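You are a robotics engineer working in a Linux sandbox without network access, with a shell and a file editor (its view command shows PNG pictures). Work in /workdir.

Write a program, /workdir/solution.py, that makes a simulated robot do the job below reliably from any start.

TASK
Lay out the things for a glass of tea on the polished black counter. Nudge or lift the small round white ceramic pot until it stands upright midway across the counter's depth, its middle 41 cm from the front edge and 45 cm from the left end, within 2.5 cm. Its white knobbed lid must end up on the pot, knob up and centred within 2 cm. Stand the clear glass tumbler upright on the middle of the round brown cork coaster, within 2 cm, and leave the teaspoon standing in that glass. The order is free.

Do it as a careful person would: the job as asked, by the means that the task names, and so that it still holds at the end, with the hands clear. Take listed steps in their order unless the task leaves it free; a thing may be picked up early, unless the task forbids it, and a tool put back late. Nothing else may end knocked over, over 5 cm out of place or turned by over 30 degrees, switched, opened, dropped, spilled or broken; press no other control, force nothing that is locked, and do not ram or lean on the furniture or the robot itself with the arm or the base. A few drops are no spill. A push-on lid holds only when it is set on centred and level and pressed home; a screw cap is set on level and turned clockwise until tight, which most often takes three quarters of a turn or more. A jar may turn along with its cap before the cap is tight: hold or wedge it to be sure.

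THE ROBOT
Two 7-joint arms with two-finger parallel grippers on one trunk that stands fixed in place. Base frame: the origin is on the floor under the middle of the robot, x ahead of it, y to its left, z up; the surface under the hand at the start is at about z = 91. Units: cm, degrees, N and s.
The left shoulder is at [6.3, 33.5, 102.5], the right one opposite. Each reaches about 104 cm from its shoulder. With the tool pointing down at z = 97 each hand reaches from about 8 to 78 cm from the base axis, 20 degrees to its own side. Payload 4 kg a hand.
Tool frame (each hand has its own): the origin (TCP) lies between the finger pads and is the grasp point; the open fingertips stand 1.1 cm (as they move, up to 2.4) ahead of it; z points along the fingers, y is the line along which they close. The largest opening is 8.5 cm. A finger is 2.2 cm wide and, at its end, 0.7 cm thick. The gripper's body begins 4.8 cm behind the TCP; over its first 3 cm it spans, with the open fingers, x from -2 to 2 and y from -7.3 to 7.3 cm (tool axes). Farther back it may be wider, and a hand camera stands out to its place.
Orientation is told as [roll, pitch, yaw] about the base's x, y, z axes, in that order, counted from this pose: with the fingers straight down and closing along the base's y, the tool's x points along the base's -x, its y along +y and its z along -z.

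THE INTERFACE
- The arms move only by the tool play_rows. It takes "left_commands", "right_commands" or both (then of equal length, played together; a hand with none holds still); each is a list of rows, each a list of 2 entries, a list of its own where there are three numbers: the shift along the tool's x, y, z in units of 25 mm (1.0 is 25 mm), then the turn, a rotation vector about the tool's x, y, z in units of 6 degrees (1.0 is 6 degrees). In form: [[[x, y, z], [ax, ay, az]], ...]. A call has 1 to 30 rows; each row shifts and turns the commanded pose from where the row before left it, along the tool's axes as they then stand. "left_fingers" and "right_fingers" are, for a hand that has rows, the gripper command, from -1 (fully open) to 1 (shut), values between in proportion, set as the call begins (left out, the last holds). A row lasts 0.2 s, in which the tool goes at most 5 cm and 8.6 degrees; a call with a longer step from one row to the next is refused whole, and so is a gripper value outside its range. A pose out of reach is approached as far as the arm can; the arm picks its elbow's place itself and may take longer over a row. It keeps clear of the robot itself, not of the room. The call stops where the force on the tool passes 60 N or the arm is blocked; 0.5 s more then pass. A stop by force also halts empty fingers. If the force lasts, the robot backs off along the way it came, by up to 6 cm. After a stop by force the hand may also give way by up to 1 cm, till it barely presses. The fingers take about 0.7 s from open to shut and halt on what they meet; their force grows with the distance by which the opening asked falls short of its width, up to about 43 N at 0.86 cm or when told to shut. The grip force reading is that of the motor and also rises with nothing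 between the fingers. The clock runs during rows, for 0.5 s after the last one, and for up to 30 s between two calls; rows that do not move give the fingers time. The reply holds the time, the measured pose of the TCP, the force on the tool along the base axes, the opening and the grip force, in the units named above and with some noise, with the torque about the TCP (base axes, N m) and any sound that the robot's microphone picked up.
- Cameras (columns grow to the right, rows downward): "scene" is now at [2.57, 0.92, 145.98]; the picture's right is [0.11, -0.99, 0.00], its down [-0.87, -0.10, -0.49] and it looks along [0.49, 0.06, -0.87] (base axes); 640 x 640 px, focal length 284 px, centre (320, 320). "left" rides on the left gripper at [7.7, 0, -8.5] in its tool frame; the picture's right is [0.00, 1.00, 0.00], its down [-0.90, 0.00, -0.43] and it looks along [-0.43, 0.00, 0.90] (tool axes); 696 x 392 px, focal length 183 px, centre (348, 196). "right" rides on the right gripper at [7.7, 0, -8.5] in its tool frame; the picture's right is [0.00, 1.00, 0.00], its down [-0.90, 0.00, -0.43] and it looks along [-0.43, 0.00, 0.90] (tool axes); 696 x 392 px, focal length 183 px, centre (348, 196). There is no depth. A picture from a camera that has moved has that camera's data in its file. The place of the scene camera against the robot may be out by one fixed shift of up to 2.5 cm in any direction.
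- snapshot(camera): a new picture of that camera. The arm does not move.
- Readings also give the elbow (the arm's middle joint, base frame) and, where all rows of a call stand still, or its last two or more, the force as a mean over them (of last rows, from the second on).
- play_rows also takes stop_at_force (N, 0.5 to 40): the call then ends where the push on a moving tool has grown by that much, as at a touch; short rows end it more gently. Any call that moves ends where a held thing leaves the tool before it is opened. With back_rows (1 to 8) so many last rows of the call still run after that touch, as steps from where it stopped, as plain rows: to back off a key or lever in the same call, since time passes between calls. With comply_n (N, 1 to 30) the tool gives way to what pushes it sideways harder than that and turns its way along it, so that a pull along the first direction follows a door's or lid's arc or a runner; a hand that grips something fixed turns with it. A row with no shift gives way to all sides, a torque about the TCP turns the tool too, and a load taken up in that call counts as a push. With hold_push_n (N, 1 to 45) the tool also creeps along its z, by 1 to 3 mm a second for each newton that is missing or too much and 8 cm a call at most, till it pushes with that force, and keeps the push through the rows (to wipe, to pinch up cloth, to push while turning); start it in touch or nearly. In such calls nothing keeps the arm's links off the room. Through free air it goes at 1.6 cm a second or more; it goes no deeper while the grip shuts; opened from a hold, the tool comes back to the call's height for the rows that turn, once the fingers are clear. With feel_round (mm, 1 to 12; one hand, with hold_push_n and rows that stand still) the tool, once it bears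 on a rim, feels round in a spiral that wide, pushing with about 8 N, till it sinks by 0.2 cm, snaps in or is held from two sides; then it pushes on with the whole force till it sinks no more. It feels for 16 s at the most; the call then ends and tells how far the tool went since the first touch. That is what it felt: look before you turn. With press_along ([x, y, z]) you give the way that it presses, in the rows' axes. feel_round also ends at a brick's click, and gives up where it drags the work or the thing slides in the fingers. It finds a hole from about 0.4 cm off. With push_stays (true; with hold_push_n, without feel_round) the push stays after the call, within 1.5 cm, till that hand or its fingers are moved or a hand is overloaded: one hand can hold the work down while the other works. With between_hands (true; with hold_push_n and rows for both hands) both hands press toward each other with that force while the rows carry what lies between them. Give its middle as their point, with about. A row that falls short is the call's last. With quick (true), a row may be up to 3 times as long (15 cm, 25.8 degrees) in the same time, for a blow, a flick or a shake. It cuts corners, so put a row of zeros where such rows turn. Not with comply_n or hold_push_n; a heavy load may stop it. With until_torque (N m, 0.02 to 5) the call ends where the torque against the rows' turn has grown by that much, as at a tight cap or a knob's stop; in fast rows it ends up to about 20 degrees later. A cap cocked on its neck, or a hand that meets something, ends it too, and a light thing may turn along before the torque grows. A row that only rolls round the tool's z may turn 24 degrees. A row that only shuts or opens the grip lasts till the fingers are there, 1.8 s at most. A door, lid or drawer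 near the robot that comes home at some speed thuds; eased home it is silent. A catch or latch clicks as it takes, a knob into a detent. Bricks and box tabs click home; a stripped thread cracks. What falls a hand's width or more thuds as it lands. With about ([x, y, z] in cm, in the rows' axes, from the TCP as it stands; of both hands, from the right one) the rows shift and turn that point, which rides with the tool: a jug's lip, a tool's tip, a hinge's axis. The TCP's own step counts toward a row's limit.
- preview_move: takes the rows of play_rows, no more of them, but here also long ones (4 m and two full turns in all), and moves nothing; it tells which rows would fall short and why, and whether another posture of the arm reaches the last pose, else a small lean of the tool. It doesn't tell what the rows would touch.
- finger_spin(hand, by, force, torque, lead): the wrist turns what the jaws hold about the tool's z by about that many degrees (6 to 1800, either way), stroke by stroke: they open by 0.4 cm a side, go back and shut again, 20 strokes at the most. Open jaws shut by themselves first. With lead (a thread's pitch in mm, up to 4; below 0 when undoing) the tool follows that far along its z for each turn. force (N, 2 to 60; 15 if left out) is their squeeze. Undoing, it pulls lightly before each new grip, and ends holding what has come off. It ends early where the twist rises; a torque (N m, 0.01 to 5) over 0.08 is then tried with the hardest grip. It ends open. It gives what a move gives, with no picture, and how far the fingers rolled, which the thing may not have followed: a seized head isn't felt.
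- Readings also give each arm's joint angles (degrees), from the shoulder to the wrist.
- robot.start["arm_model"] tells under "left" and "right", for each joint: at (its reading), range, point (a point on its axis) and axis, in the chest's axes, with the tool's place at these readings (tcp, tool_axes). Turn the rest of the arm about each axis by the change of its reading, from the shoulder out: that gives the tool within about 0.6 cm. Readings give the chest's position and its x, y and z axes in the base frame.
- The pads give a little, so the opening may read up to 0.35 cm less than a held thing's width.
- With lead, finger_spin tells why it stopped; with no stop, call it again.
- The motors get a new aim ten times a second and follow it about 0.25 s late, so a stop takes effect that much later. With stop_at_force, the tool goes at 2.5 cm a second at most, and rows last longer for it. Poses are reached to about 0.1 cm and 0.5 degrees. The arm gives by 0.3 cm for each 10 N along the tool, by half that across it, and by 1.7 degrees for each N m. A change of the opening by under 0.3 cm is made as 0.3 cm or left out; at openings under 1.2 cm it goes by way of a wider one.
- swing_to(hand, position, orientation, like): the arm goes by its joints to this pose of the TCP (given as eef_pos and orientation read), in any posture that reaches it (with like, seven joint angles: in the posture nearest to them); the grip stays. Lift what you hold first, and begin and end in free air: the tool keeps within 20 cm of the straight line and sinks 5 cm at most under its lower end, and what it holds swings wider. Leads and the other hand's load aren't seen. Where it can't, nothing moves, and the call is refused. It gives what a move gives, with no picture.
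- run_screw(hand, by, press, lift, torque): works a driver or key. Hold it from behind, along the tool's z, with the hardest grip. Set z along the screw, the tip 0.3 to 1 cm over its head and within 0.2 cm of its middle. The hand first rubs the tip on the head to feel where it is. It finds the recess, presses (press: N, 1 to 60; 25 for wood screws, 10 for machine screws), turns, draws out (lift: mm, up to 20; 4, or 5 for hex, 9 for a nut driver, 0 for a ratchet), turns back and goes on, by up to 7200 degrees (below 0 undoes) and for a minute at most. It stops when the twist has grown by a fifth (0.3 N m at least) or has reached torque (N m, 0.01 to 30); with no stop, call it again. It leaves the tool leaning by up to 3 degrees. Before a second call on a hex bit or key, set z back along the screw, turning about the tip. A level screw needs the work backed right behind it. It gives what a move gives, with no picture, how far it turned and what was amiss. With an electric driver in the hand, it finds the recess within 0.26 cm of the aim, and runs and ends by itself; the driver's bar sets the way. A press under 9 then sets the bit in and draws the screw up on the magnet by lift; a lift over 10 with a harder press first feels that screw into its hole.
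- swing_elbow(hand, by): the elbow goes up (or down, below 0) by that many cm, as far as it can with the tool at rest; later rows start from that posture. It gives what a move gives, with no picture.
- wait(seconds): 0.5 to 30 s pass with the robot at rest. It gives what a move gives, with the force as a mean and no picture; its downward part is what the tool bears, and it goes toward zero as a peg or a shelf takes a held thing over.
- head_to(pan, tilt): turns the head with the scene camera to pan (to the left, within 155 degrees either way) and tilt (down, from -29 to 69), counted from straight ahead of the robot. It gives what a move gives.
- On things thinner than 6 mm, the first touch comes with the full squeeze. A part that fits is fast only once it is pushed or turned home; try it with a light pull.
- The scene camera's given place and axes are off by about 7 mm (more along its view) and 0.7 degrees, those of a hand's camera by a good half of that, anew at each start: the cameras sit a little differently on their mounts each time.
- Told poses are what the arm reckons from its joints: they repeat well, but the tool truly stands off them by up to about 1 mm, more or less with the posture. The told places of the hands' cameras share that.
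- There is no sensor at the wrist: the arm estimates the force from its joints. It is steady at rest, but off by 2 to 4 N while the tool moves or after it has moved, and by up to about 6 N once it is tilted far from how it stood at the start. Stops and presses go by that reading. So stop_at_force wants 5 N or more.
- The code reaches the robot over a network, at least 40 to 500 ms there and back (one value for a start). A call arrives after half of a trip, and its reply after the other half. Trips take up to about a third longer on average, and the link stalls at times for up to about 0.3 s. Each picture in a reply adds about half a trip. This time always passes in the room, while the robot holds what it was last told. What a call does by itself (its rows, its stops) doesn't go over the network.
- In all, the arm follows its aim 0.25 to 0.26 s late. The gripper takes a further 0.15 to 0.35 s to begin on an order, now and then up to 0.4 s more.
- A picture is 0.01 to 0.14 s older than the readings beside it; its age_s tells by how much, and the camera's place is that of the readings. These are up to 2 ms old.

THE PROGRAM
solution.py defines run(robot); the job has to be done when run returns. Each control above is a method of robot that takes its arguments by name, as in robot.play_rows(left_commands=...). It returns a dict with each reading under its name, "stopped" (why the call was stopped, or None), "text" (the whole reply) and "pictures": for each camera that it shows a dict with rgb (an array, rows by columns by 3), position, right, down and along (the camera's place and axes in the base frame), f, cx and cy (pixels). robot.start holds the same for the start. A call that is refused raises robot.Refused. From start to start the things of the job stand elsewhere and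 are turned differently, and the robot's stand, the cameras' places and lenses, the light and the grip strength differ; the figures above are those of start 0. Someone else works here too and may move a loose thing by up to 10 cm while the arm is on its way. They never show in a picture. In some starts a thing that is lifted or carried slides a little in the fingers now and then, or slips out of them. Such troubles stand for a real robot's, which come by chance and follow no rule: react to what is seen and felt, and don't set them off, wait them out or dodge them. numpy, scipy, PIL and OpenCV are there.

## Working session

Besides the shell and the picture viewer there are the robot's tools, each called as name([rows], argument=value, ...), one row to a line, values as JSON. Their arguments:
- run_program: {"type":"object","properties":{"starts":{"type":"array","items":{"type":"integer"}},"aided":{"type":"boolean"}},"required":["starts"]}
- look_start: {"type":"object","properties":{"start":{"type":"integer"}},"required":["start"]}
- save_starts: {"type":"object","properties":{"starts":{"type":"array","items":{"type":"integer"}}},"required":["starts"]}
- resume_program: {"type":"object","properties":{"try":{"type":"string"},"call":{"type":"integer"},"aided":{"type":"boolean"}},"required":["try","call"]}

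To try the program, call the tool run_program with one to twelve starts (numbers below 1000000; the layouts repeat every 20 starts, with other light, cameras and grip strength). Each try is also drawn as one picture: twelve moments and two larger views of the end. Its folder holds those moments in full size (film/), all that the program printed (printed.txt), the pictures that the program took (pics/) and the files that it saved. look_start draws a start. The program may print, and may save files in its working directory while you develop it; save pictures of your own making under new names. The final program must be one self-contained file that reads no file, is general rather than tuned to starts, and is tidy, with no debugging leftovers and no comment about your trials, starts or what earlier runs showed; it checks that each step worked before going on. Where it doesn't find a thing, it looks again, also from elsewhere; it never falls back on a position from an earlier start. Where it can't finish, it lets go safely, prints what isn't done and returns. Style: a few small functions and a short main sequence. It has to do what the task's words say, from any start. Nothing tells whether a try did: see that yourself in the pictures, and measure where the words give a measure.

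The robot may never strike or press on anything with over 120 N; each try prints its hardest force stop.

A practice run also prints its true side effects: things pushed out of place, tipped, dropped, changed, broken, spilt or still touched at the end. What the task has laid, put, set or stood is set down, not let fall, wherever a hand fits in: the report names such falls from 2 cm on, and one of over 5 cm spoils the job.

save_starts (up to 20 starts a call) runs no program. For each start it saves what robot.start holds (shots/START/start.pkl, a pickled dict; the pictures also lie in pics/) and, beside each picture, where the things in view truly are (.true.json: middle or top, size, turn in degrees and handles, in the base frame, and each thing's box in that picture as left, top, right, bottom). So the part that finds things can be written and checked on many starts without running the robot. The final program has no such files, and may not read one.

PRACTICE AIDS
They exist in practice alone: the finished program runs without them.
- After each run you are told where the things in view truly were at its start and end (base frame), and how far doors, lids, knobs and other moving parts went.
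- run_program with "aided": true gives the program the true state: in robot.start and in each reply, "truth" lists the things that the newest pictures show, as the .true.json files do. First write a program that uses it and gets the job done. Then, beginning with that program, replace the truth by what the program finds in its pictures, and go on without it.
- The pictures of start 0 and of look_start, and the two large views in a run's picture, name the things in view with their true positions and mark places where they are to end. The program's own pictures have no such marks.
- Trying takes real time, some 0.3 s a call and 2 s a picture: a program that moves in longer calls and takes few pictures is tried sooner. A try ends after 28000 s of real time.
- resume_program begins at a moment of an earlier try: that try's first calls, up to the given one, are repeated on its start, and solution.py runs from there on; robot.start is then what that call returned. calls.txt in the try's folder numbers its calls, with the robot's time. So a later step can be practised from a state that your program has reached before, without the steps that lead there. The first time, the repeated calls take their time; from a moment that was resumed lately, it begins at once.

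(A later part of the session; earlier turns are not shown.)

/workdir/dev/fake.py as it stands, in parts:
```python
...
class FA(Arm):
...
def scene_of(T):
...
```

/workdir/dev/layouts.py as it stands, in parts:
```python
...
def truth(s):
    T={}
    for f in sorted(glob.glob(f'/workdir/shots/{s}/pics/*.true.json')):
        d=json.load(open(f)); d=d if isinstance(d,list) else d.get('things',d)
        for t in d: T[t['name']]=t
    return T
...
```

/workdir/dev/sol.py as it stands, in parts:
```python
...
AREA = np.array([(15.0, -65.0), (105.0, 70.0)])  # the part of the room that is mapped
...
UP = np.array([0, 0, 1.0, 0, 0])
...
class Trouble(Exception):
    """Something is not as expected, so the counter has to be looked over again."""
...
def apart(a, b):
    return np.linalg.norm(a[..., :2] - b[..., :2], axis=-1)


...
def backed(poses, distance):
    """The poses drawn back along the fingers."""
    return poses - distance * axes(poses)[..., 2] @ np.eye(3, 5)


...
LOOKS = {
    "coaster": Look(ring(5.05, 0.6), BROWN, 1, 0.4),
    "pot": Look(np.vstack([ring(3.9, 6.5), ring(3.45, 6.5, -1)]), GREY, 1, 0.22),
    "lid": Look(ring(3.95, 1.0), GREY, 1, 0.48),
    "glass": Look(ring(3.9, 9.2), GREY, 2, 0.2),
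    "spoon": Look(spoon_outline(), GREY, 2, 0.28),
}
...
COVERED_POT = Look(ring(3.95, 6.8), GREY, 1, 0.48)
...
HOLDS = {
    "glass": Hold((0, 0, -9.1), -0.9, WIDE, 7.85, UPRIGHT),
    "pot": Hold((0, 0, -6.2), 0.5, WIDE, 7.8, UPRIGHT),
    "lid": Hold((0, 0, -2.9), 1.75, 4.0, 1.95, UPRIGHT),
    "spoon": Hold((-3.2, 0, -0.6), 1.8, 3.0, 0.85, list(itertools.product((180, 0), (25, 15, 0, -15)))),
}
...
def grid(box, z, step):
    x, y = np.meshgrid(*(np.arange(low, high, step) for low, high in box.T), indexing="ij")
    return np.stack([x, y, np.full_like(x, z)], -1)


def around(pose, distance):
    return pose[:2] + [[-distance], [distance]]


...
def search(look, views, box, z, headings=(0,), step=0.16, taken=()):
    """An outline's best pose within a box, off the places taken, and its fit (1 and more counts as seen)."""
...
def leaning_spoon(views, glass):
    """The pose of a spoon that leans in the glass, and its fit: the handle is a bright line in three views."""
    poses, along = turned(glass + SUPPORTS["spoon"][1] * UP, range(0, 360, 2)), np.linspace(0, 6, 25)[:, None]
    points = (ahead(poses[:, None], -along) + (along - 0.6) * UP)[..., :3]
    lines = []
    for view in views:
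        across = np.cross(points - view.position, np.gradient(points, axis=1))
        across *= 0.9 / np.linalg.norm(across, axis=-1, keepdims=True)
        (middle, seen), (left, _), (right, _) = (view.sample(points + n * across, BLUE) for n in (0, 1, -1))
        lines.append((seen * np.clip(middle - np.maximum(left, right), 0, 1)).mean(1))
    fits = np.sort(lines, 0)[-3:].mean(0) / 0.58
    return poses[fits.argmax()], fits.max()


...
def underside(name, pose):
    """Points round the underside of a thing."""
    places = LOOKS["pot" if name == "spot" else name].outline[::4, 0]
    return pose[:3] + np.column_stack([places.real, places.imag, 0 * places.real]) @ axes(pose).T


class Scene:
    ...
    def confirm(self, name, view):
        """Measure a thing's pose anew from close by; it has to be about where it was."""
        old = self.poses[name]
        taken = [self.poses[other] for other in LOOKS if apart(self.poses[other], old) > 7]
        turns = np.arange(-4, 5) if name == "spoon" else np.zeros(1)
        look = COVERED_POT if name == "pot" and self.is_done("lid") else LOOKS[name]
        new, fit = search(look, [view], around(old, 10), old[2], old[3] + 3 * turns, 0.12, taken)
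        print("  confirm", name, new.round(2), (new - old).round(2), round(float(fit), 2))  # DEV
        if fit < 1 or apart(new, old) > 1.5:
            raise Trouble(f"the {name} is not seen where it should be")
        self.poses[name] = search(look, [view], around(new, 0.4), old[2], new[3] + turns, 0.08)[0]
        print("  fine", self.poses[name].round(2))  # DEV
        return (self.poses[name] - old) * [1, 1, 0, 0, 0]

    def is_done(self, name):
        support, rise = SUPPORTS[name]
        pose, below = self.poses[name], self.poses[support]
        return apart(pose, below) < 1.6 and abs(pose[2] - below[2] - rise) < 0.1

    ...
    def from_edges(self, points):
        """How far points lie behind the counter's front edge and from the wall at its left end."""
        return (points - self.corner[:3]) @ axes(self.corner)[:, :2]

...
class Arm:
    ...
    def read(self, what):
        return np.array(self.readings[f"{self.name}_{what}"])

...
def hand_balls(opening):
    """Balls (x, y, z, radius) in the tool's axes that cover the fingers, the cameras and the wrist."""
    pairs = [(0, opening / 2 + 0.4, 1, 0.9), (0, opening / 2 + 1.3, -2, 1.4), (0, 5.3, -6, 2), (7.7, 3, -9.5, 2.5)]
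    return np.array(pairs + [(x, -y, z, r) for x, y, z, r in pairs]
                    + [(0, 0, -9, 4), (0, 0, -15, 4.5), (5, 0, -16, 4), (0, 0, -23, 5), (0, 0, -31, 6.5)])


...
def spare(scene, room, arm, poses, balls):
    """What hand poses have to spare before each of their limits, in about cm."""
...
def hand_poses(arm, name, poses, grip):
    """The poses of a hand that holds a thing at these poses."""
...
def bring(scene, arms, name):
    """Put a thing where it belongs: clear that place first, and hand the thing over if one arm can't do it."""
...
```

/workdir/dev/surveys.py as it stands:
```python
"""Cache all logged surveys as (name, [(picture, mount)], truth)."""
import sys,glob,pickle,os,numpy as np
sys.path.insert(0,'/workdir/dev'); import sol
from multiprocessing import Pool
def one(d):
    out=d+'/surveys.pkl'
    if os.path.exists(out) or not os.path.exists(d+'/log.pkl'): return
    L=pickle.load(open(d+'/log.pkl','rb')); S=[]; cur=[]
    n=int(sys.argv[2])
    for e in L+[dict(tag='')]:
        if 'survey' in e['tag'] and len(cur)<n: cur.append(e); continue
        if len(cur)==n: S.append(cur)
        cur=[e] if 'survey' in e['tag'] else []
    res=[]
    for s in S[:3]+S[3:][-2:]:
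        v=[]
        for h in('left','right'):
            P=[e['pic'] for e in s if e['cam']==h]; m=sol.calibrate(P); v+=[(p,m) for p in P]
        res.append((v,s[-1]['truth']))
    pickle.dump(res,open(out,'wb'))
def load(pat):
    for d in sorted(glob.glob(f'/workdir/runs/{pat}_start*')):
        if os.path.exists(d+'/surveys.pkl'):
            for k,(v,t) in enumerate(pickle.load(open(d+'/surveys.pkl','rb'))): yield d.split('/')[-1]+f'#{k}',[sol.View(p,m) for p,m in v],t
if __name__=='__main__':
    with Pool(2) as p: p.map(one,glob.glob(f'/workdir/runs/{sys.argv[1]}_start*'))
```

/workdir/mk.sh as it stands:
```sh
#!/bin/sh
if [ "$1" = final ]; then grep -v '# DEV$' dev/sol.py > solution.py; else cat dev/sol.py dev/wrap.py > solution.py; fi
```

```bash
cd /workdir && cp dev/sol.py dev/sol_012.py && python3 - <<'E'
import re
s=open('dev/sol.py').read()
a=s.index("        taken = [self.poses[other] for other in LOOKS if apart(self.poses[other], old) > 7]")
b=s.index("    def is_done")
s=s[:a]+'''        turns = np.arange(-12, 13) if name == "spoon" else np.zeros(1)
        look = COVERED_POT if name == "pot" and self.is_done("lid") else LOOKS[name]
        new, fit = search(look, [view], around(old, 1.3), old[2], old[3] + turns, 0.1)
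        print("  confirm", name, new.round(2), (new - old).round(2), round(float(fit), 2))  # DEV
        if fit < 1:
            raise Trouble(f"the {name} is not seen where it should be")
        self.poses[name] = new
        return (new - old) * [1, 1, 0, 0, 0]

'''+s[b:]
s=s.replace(".mean(0) / 0.58",".mean(0) / 0.55").replace("GREY, 2, 0.28)","GREY, 2, 0.27)")
s=s.replace('''    pairs = [(0, opening / 2 + 0.4, 1, 0.9), (0, opening / 2 + 1.3, -2, 1.4), (0, 5.3, -6, 2), (7.7, 3, -9.5, 2.5)]
''','''    pairs = [(0, opening / 2 + 0.4, 1, 0.9), (0, opening / 2 + 1.3, -2, 1.4), (0, opening / 2 + 2.4, -3.4, 1.6),
             (0, 5.3, -6, 2), (7.7, 3, -9.5, 2.5)]
''')
open('dev/sol.py','w').write(s)
E
(timeout 500 python3 dev/fake.py > /tmp/fake.txt 2>&1 &) ; timeout 500 python3 dev/t_close.py spoon glass lid pot coaster; sleep 45; cat /tmp/fake.txt; cat dev/layouts.py
```

```text
spoon 0.12 187 [1.06, 1.11, 1.14, 1.15, 1.18, 1.18] 1.71 err [(0.84, '010_start40:47'), (0.88, '010_start42:29')] false [1.22, 1.24, 1.28] 0.052
spoon 0.1 187 [1.07, 1.09, 1.12, 1.15, 1.15, 1.18] 1.72 err [(0.82, '010_start42:29'), (0.85, '010_start40:47')] false [1.25, 1.26, 1.32] 0.047
glass 0.12 56 [1.3, 1.63, 1.64, 1.69, 1.72, 1.73] 2.005 err [(0.23, '012_start57:33'), (0.42, '012_start53:13')] false [1.05, 1.05, 1.26] 0.013
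glass 0.1 56 [1.43, 1.77, 1.82, 1.85, 1.87, 1.89] 2.14 err [(0.22, '012_start57:26'), (0.44, '012_start53:13')] false [0.87, 0.94, 1.03] 0.004
lid 0.12 40 [1.18, 1.23, 1.25, 1.25, 1.27, 1.3] 1.63 err [(0.22, '012_start50:20'), (0.25, '010_start44:18')] false [0.65, 0.65, 0.69] 0.0
lid 0.1 40 [1.2, 1.23, 1.23, 1.25, 1.25, 1.25] 1.6549999999999998 err [(0.22, '012_start50:20'), (0.27, '010_start44:18')] false [0.63, 0.69, 0.71] 0.0
pot 0.12 65 [2.1, 2.18, 2.26, 2.27, 2.27, 2.29] 2.69 err [(0.36, '012_start52:16'), (1.09, '010_start41:14')] false [0.72, 0.75, 0.75] 0.0
pot 0.1 65 [2.24, 2.34, 2.36, 2.38, 2.4, 2.4] 2.86 err [(0.33, '012_start52:16'), (1.08, '010_start41:14')] false [0.77, 0.81, 0.83] 0.0
coaster 0.12 21 [1.2, 1.24, 1.26, 1.3, 1.32, 1.33] 1.4 err [(0.22, '012_start55:14'), (0.25, '010_start46:12')] false [0.5, 0.52, 0.53] 0.0
coaster 0.1 21 [1.22, 1.25, 1.27, 1.3, 1.33, 1.35] 1.43 err [(0.25, '010_start41:12'), (0.25, '012_start53:25')] false [0.48, 0.66, 0.66] 0.0
0 None glass coaster 1.4 right (0, 0) | pot spot 5.4 left (0, 0) | lid pot 15.6 left (0, 10) | spoon glass 12.3 right (180, 15) 0.8
1 None glass coaster 1.3 right (0, 0) | pot spot 1.1 left (0, 10) | lid pot 14.3 left (0, 10) | spoon glass 15.1 left (180, 15) 1.0
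2 None glass coaster 1.5 right (0, 10) | pot spot 1.2 left (0, 20) | lid pot 14.5 left (0, 20) | spoon glass 14.2 left (180, 15) 1.0
3 None glass coaster 1.2 right (0, 0) | pot spot 0.9 left (0, 10) | lid pot 14.6 left (0, 20) | spoon glass 11.9 left (180, 25) 1.0
4 None glass coaster 1.3 right (0, 0) | pot spot 0.9 left (0, 10) | lid pot 15.3 left (0, 30) | spoon glass 2104.9 left (180, 15) | spoon None 6.4 left (0, -15) | spoon glass 11.7 right (180, 15) 1.0
5 None glass coaster 1.5 right (0, 0) | pot spot 1.0 left (0, 10) | lid pot 14.6 right (0, 30) | spoon glass 10.8 left (180, 15) 1.0
6 None glass coaster 1.4 right (0, 0) | pot spot 0.9 left (0, 10) | lid pot 14.2 left (0, 10) | spoon glass 12.0 left (180, 15) 1.0
7 None glass coaster 1.2 right (0, 0) | pot spot 0.9 left (0, 0) | lid pot 14.1 left (0, 10) | spoon glass 1034.0 left (180, 15) | spoon None 6.9 left (180, 0) | spoon glass 11.1 left (180, 15) 1.0
8 None glass coaster 1.2 right (0, 0) | pot spot 0.3 left (0, 0) | lid pot 14.0 left (0, 10) | spoon glass 12.1 left (180, 15) 1.0
9 None glass coaster 1.3 right (0, 0) | pot spot 0.6 left (0, 10) | lid pot 13.9 left (0, 10) | spoon glass 20.4 left (180, 25) 0.5
10 None glass coaster 1.0 right (0, 0) | pot spot 1.3 left (0, 20) | lid pot 14.5 left (0, 20) | spoon glass 19.9 left (180, 15) 1.0
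11 None glass coaster 1.1 right (0, 0) | pot spot 0.6 left (0, 10) | lid pot 14.0 left (0, 10) | spoon glass 11.2 left (180, 15) 1.0
12 None glass coaster 1.6 right (0, 10) | pot spot 1.6 left (0, 30) | lid pot 14.7 left (0, 30) | spoon glass 2265.2 left (180, 15) | spoon None 6.6 left (0, -15) | spoon glass 11.8 right (180, 15) 1.0
13 None glass coaster 1.2 right (0, 0) | pot spot 3.7 right (0, 30) | lid pot 15.9 right (0, 30) | spoon glass 12.1 left (180, 15) 0.8
14 None glass coaster 2.5 right (0, 30) | pot spot 1.0 left (0, 20) | lid pot 14.3 left (0, 20) | spoon glass 2212.0 left (180, 15) | spoon None 5.5 left (180, 0) | spoon glass 11.9 right (180, 15) 1.0
15 None glass coaster 1.3 right (0, 0) | pot spot 1.2 left (0, 20) | lid pot 14.7 left (0, 20) | spoon glass 11.9 left (180, 25) 1.0
16 None glass coaster 1.1 right (0, 0) | pot spot 1.3 left (0, 20) | lid pot 14.6 left (0, 20) | spoon glass 1021.4 left (180, 25) | spoon None 5.8 left (0, 0) | spoon glass 12.1 right (180, 15) 1.0
17 None glass coaster 1.4 right (0, 0) | pot spot 0.8 left (0, 10) | lid pot 14.0 left (0, 10) | spoon glass 13.1 left (180, 25) 1.0
18 None glass coaster 1.6 right (0, 0) | pot spot 0.8 left (0, 10) | lid pot 14.0 left (0, 10) | spoon glass 2123.4 left (180, 15) | spoon None 4.8 left (0, 0) | spoon glass 11.7 right (180, 15) 0.5
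19 None glass coaster 1.2 right (0, 0) | pot spot 0.6 left (0, 10) | lid pot 14.8 left (0, 20) | spoon glass 15.5 left (180, 25) 1.0
import json,glob,numpy as np,pickle
def truth(s):
    T={}
    for f in sorted(glob.glob(f'/workdir/shots/{s}/pics/*.true.json')):
        d=json.load(open(f)); d=d if isinstance(d,list) else d.get('things',d)
        for t in d: T[t['name']]=t
    return T
if __name__=='__main__':
  for s in range(20):
    T=truth(s); top=T['granite counter']['top']; st=pickle.load(open(f'/workdir/shots/{s}/start.pkl','rb'))
    f=lambda n:(tuple(np.round(T[n]['centre'][:2]).astype(int).tolist()) if n in T else None)
    print(s,'edge',top[0]-39,'wall',top[1]+95,'pot',f('sugar bowl'),'lid',f('sugar bowl lid'),'gl',f('tumbler'),'co',f('coaster'),'sp',f('teaspoon'),T.get('teaspoon',{}).get('yaw'),'mo',f('mortar'),'L',np.round(st['left_eef_pos']),'R',np.round(st['right_eef_pos']))
```

```bash
cd /workdir && ls runs/012_start50 runs/012_start50/film | head -40; python3 - <<'E'
import glob,pickle,numpy as np
for d in sorted(glob.glob('runs/01[02]_start*'))+sorted(glob.glob('runs/00[5-9]_start*')):
    try: L=pickle.load(open(d+'/log.pkl','rb'))
    except Exception as e: continue
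    last={}
    for i,e in enumerate(L):
        for n in ('sugar bowl','sugar bowl lid','tumbler','teaspoon','coaster'):
            t=e['truth'].get(n)
            if not t: continue
            c=np.array(t['centre'])
            if n in last and np.linalg.norm(c-last[n])>1.5 and abs(c[2]-last[n][2])<0.3 and c[2]<96 and ('pick' in e['tag'] or n=='coaster' or 'survey' in e['tag']): print(d,i,e['tag'][-40:],n,last[n],c,round(float(np.linalg.norm(c-last[n])),1))
            last[n]=c
E
```

```text
runs/012_start50:
calls.txt
film
film.png
log.pkl
out.txt
pics
printed.txt
solution.py

runs/012_start50/film:
00_0s.png
01_19s.png
02_30s.png
03_56s.png
04_67s.png
05_88s.png
06_104s.png
07_128s.png
08_145s.png
09_174s.png
10_195s.png
11_220s.png
runs/010_start40 15 survey>picture sugar bowl [ 40.5 -11.3  94.2] [44.5 -6.3 94.2] 6.4
runs/010_start41 14 bring>carry>pick>view>picture sugar bowl [38.5  8.8 94.2] [33.8  7.8 94.2] 4.8
runs/010_start42 29 bring>carry>pick>view>picture teaspoon [44.  23.8 91.8] [43.8 15.4 91.8] 8.4
runs/010_start42 48 survey>picture teaspoon [44.4 15.  91.8] [54.   4.1 91.8] 14.5
runs/010_start43 15 survey>picture sugar bowl [51.9  3.4 94.2] [58.2  5.5 94.2] 6.6
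runs/010_start46 20 survey>picture teaspoon [39.9  7.9 91.8] [40.5 -1.5 91.8] 9.4
runs/012_start52 16 bring>carry>pick>view>picture sugar bowl [56.5  1.1 94.2] [63.5 -0.3 94.3] 7.1
runs/012_start52 33 survey>picture teaspoon [41.6 43.6 91.8] [44.6 26.  91.8] 17.9
runs/012_start53 13 bring>carry>pick>view>picture tumbler [ 49.4 -39.4  95.6] [ 46.3 -45.2  95.6] 6.6
runs/012_start54 14 survey>picture tumbler [36.9 -5.4 95.6] [ 41.  -12.9  95.6] 8.5
runs/012_start56 24 survey>picture teaspoon [ 43.  -16.8  91.8] [ 46.7 -17.   91.8] 3.7
runs/012_start57 14 survey>picture tumbler [ 41.  -33.1  95.6] [ 44.5 -32.1  95.6] 3.6
runs/009_start23 11 bring>carry>pick>view>picture tumbler [34.2  6.5 95.6] [38.7  2.6 95.6] 6.0
runs/009_start23 12 survey>picture tumbler [38.7  2.6 95.6] [40.   1.6 95.6] 1.6
runs/009_start32 16 bring>carry>pick>view>picture sugar bowl lid [59.2 17.5 92.8] [53.1 15.8 92.8] 6.3
```

```bash
cd /workdir && cat > dev/mc.py <<'E'
"""Offline planner test with one thing shifted just before it is taken."""
import sys; sys.path.insert(0,'/workdir/dev')
from fake import *
import fake
def clear(sc,n,p,gap):
    u=np.vstack([underside(n,p),p[None,:3]])
    e=sc.from_edges(u)
    if e[:,0].min()<1 or e[:,1].min()<1: return False
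    P=grid(AREA,91,1.)[sc.clutter>0]
    if apart(u[:,None],P).min()<gap: return False
    for o in LOOKS:
        if o==n: continue
        v=underside(o,sc.poses[o])
        if apart(u[:,None],v).min()<gap or (o!='spoon' and apart(u,sc.poses[o]).min()<5): return False
    return True
def one(s,seed,verbose=False):
    rng=np.random.default_rng(seed); sc=scene_of(truth(s)); arms=[FA('left'),FA('right')]; out=io.StringIO(); errs=[]
    who=list(HOLDS)[rng.choice(4,p=[.2,.2,.2,.4])]; moved=False; info=''
    sol.RANDOM=np.random.default_rng(seed)
    with contextlib.redirect_stdout(out):
      for rnd in range(4):
        try:
            for n in HOLDS:
                if sc.is_done(n): continue
                if n==who and not moved:
                    moved=True
                    for _ in range(100):
                        a=rng.uniform(0,6.28); p=sc.poses[n]+np.r_[np.cos(a),np.sin(a),0,0,0]*rng.uniform(4,10)+[0,0,0,rng.uniform(-30,30),0]
                        if clear(sc,n,p,1.0): break
                    else: p=sc.poses[n]
                    sc.poses[n]=p; info=f"{n} {p.round(0)} "+' '.join(f"{o}:{apart(underside(n,p)[:,None],underside(o,sc.poses[o])).min():.0f}" for o in LOOKS if o!=n)+f" cl:{apart(underside(n,p)[:,None],grid(AREA,91,1.)[sc.clutter>0]).min():.0f}"
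                bring(sc,arms,n)
            if all(sc.is_done(n) for n in ('glass','pot','lid')) and sc.poses['spoon'][2]>95: break
        except Trouble as e:
            errs.append(str(e))
            for a in arms: a.p=np.array([38,27*a.side,118,0,0.]); a.o=8.52
      else: errs.append('FAIL')
    if verbose: print(out.getvalue())
    return info,errs,out.getvalue().count(' None ')
if __name__=='__main__':
    a,b=map(int,sys.argv[1:3])
    for k in range(a,b):
        info,errs,n=one(k%20,k,b-a==1)
        if errs or b-a==1: print(k,k%20,info,n,errs,flush=True)
E
(OMP_NUM_THREADS=1 timeout 560 python3 dev/mc.py 0 80 > /tmp/mc1.txt 2>&1 &); time OMP_NUM_THREADS=1 timeout 560 python3 dev/mc.py 80 160 > /tmp/mc2.txt 2>&1; sleep 10; cat /tmp/mc1.txt /tmp/mc2.txt
```

```text
10 10 spoon [ 58.  29.  91. 141.   0.] coaster:25 pot:11 lid:10 glass:26 cl:3 4 ['no hand can take the spoon', 'no hand can take the spoon', 'no hand can take the spoon', 'no hand can take the spoon', 'FAIL']
123 3 spoon [ 54.  35.  91. 113.   0.] coaster:42 pot:19 lid:18 glass:44 cl:2 4 ['no hand can take the spoon', 'no hand can take the spoon', 'no hand can take the spoon', 'no hand can take the spoon', 'FAIL']
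141 1 spoon [38. 41. 91. 82.  0.] coaster:58 pot:32 lid:32 glass:59 cl:3 4 ['no hand can take the spoon', 'no hand can take the spoon', 'no hand can take the spoon', 'no hand can take the spoon', 'FAIL']
159 19 spoon [ 43.  39.  91. 100.   0.] coaster:60 pot:29 lid:29 glass:61 cl:2 4 ['no hand can take the spoon', 'no hand can take the spoon', 'no hand can take the spoon', 'no hand can take the spoon', 'FAIL']
real	3m33.439s
user	3m18.708s
sys	0m11.826s
```

```bash
cd /workdir && cat > /tmp/t.py <<'E'
import sys; sys.path.insert(0,'/workdir/dev')
from mc import *
np.set_printoptions(suppress=True,linewidth=200)
for s,p in((10,[58,29,91,141,0]),(3,[54,35,91,113,0]),(1,[38,41,91,82,0]),(19,[43,39,91,100,0])):
    T=truth(s); sc=scene_of(T); sc.poses['spoon']=np.array(p,float); print(s,T['mortar']['centre'],T['mortar'].get('size'),sc.corner)
    room=sc.room('spoon')
    for arm in FA('left'),FA('right'):
        for g in itertools.product((180,0),(40,25,15,0,-15,-30)):
            h=hand_poses(arm,'spoon',sc.poses['spoon'][None],g)
            m=spare(sc,room,arm,np.array([h+UP,backed(h,7)]),hand_balls(3.0)).min((0,1))
            if m.min()>-3: print('  ',arm.name,g,m.round(1))
E
python3 /tmp/t.py
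```

```text
10 [69.0, 35.9, 95.5] [13.0, 12.7, 9.0] [33.  59.5 91.   0.   0. ]
   left (180, 15) [ 3.8 38.6  2.3 19.1 15.2 14.2 19.5 27.7 68.  -1.2  3. ]
   left (180, 0) [11.2 32.2  8.4 13.7 14.7 18.  16.1 26.  71.3 -1.5  3. ]
   left (180, -15) [19.2 25.4 13.7  8.7 13.2 14.2 12.6 19.5 73.3 -0.9  3. ]
   left (180, -30) [27.3 18.5 17.8  4.8  9.6 10.5  9.2 13.5 75.5 -1.1  3. ]
   left (0, 15) [ 3.8 38.6  2.3 19.1 -0.3 14.2 21.  24.8 68.  -1.2  3. ]
   left (0, 0) [11.2 32.2  8.4 13.7  0.3 18.  17.8 22.8 74.5 -1.5  3. ]
   left (0, -15) [19.2 25.4 13.7  8.7  1.7 14.2 15.  19.5 76.1 -0.9  3. ]
   left (0, -30) [27.3 18.5 17.8  4.8  5.  10.5 13.1 13.5 77.3 -1.1  3. ]
3 [64.0, 40.1, 95.5] [13.0, 12.7, 9.0] [28.  54.5 91.   0.   0. ]
   left (180, 40) [ 6.  35.7  1.4 20.3 13.1  8.  18.6 21.3 56.   0.2  3. ]
   left (180, 25) [ 9.7 32.6  4.8 17.1 12.7 11.8 14.3 21.1 64.1 -0.2  3. ]
   left (180, 15) [12.3 30.4  6.9 15.  12.1 14.2 11.3 20.2 70.1 -0.6  3. ]
   left (180, 0) [16.1 27.1  9.8 12.3 10.6 18.   7.  15.9 75.3 -1.2  3. ]
   left (180, -15) [19.7 24.  11.6 10.5  8.2 14.2  2.5  6.5 78.2 -2.   3. ]
   left (180, -30) [22.6 21.4 11.9 10.3  5.4 10.5 -2.2 -2.4 81.4 -2.   3. ]
   left (0, 40) [ 6.  35.7  1.4 20.3  1.6  8.  20.9 20.  56.   0.2  3. ]
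   left (0, 25) [ 9.7 32.6  4.8 17.1  2.2 11.8 16.9 16.7 64.1 -0.2  3. ]
   left (0, 15) [12.3 30.4  6.9 15.   2.8 14.2 14.2 14.6 70.1 -0.6  3. ]
   left (0, 0) [16.1 27.1  9.8 12.3  4.4 18.  10.6 11.7 79.6 -1.2  3. ]
   left (0, -15) [19.7 24.  11.6 10.5  6.7 14.2  7.1  6.5 83.8 -2.   3. ]
   left (0, -30) [22.6 21.4 11.9 10.3  9.3 10.5  3.6 -2.4 84.8 -2.   3. ]
1 [49.9, 36.0, 95.5] [13.0, 12.7, 9.0] [23.  54.5 91.   0.   0. ]
   left (180, 40) [33.1  9.2  9.8 12.  13.4  8.  14.5 16.  60.  -1.1  3. ]
   left (180, 25) [32.7  9.6 11.4 10.1 10.9 11.8  8.4 15.8 68.7 -1.3  3. ]
   left (180, 15) [32.  10.4 12.2  9.3  8.8 14.2  6.1 15.4 75.1 -1.4  3. ]
   left (180, 0) [30.2 12.  11.9  9.6  5.5 18.   3.3 10.2 81.3 -1.4  3. ]
   left (180, -15) [27.9 14.1 10.2 11.5  2.8 14.2 -0.7 -0.  84.4 -1.   3. ]
   left (0, 40) [33.1  9.2  9.8 12.   1.2  8.  16.8 15.1 60.  -0.7  3. ]
   left (0, 25) [32.7  9.6 11.4 10.1  3.8 11.8 11.9 11.6 68.7 -1.3  3. ]
   left (0, 15) [32.  10.4 12.2  9.3  6.  14.2 10.5  9.3 75.1 -1.4  3. ]
   left (0, 0) [30.2 12.  11.9  9.6  9.5 18.   9.1  6.1 85.3 -1.4  3. ]
   left (0, -15) [27.9 14.1 10.2 11.5 12.1 14.2  6.4 -0.  90.6 -1.   3. ]
19 [55.9, 36.0, 95.5] [13.0, 12.7, 9.0] [28.  54.5 91.   0.   0. ]
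   left (180, 40) [21.6 20.4  6.8 15.2 13.6  8.  16.7 17.9 58.2 -1.6  3. ]
   left (180, 25) [23.5 18.8  9.  12.8 12.2 11.8 11.6 17.8 66.8 -1.5  3. ]
   left (180, 15) [24.6 17.8 10.3 11.4 10.8 14.2  8.6 17.4 73.2 -1.7  3. ]
   left (180, 0) [25.8 16.8 11.5 10.2  8.3 18.   4.7 12.2 79.2 -1.4  3. ]
   left (180, -15) [26.4 16.2 11.3 10.5  5.4 14.2  0.7  2.  82.4 -0.6  3. ]
   left (0, 40) [21.6 20.4  6.8 15.2  1.2  8.  18.8 17.  58.2 -1.6  3. ]
   left (0, 25) [23.5 18.8  9.  12.8  2.7 11.8 14.5 13.5 66.8 -1.5  3. ]
   left (0, 15) [24.6 17.8 10.3 11.4  4.1 14.2 12.1 11.2 73.2 -1.7  3. ]
   left (0, 0) [25.8 16.8 11.5 10.2  6.7 18.   9.3  8.  83.3 -1.4  3. ]
   left (0, -15) [26.4 16.2 11.3 10.5  9.5 14.2  6.6  2.  88.6 -0.6  3. ]
```

View /workdir/runs/012_start50/film.png

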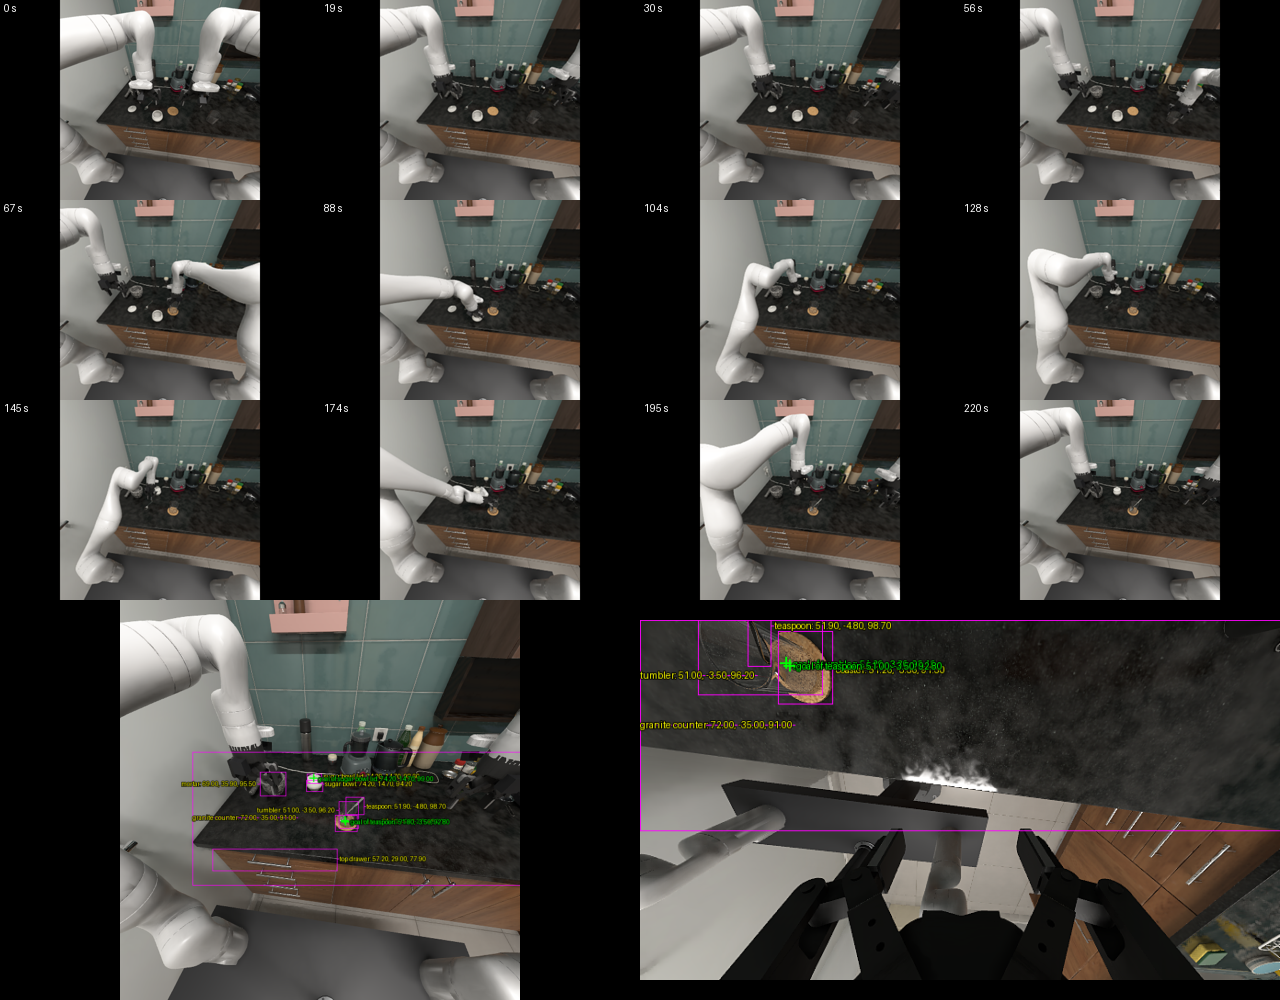

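```bash
cd /workdir && ./mk.sh && python3 -c "import ast;ast.parse(open('solution.py').read())"
```

```text
(no output)
```

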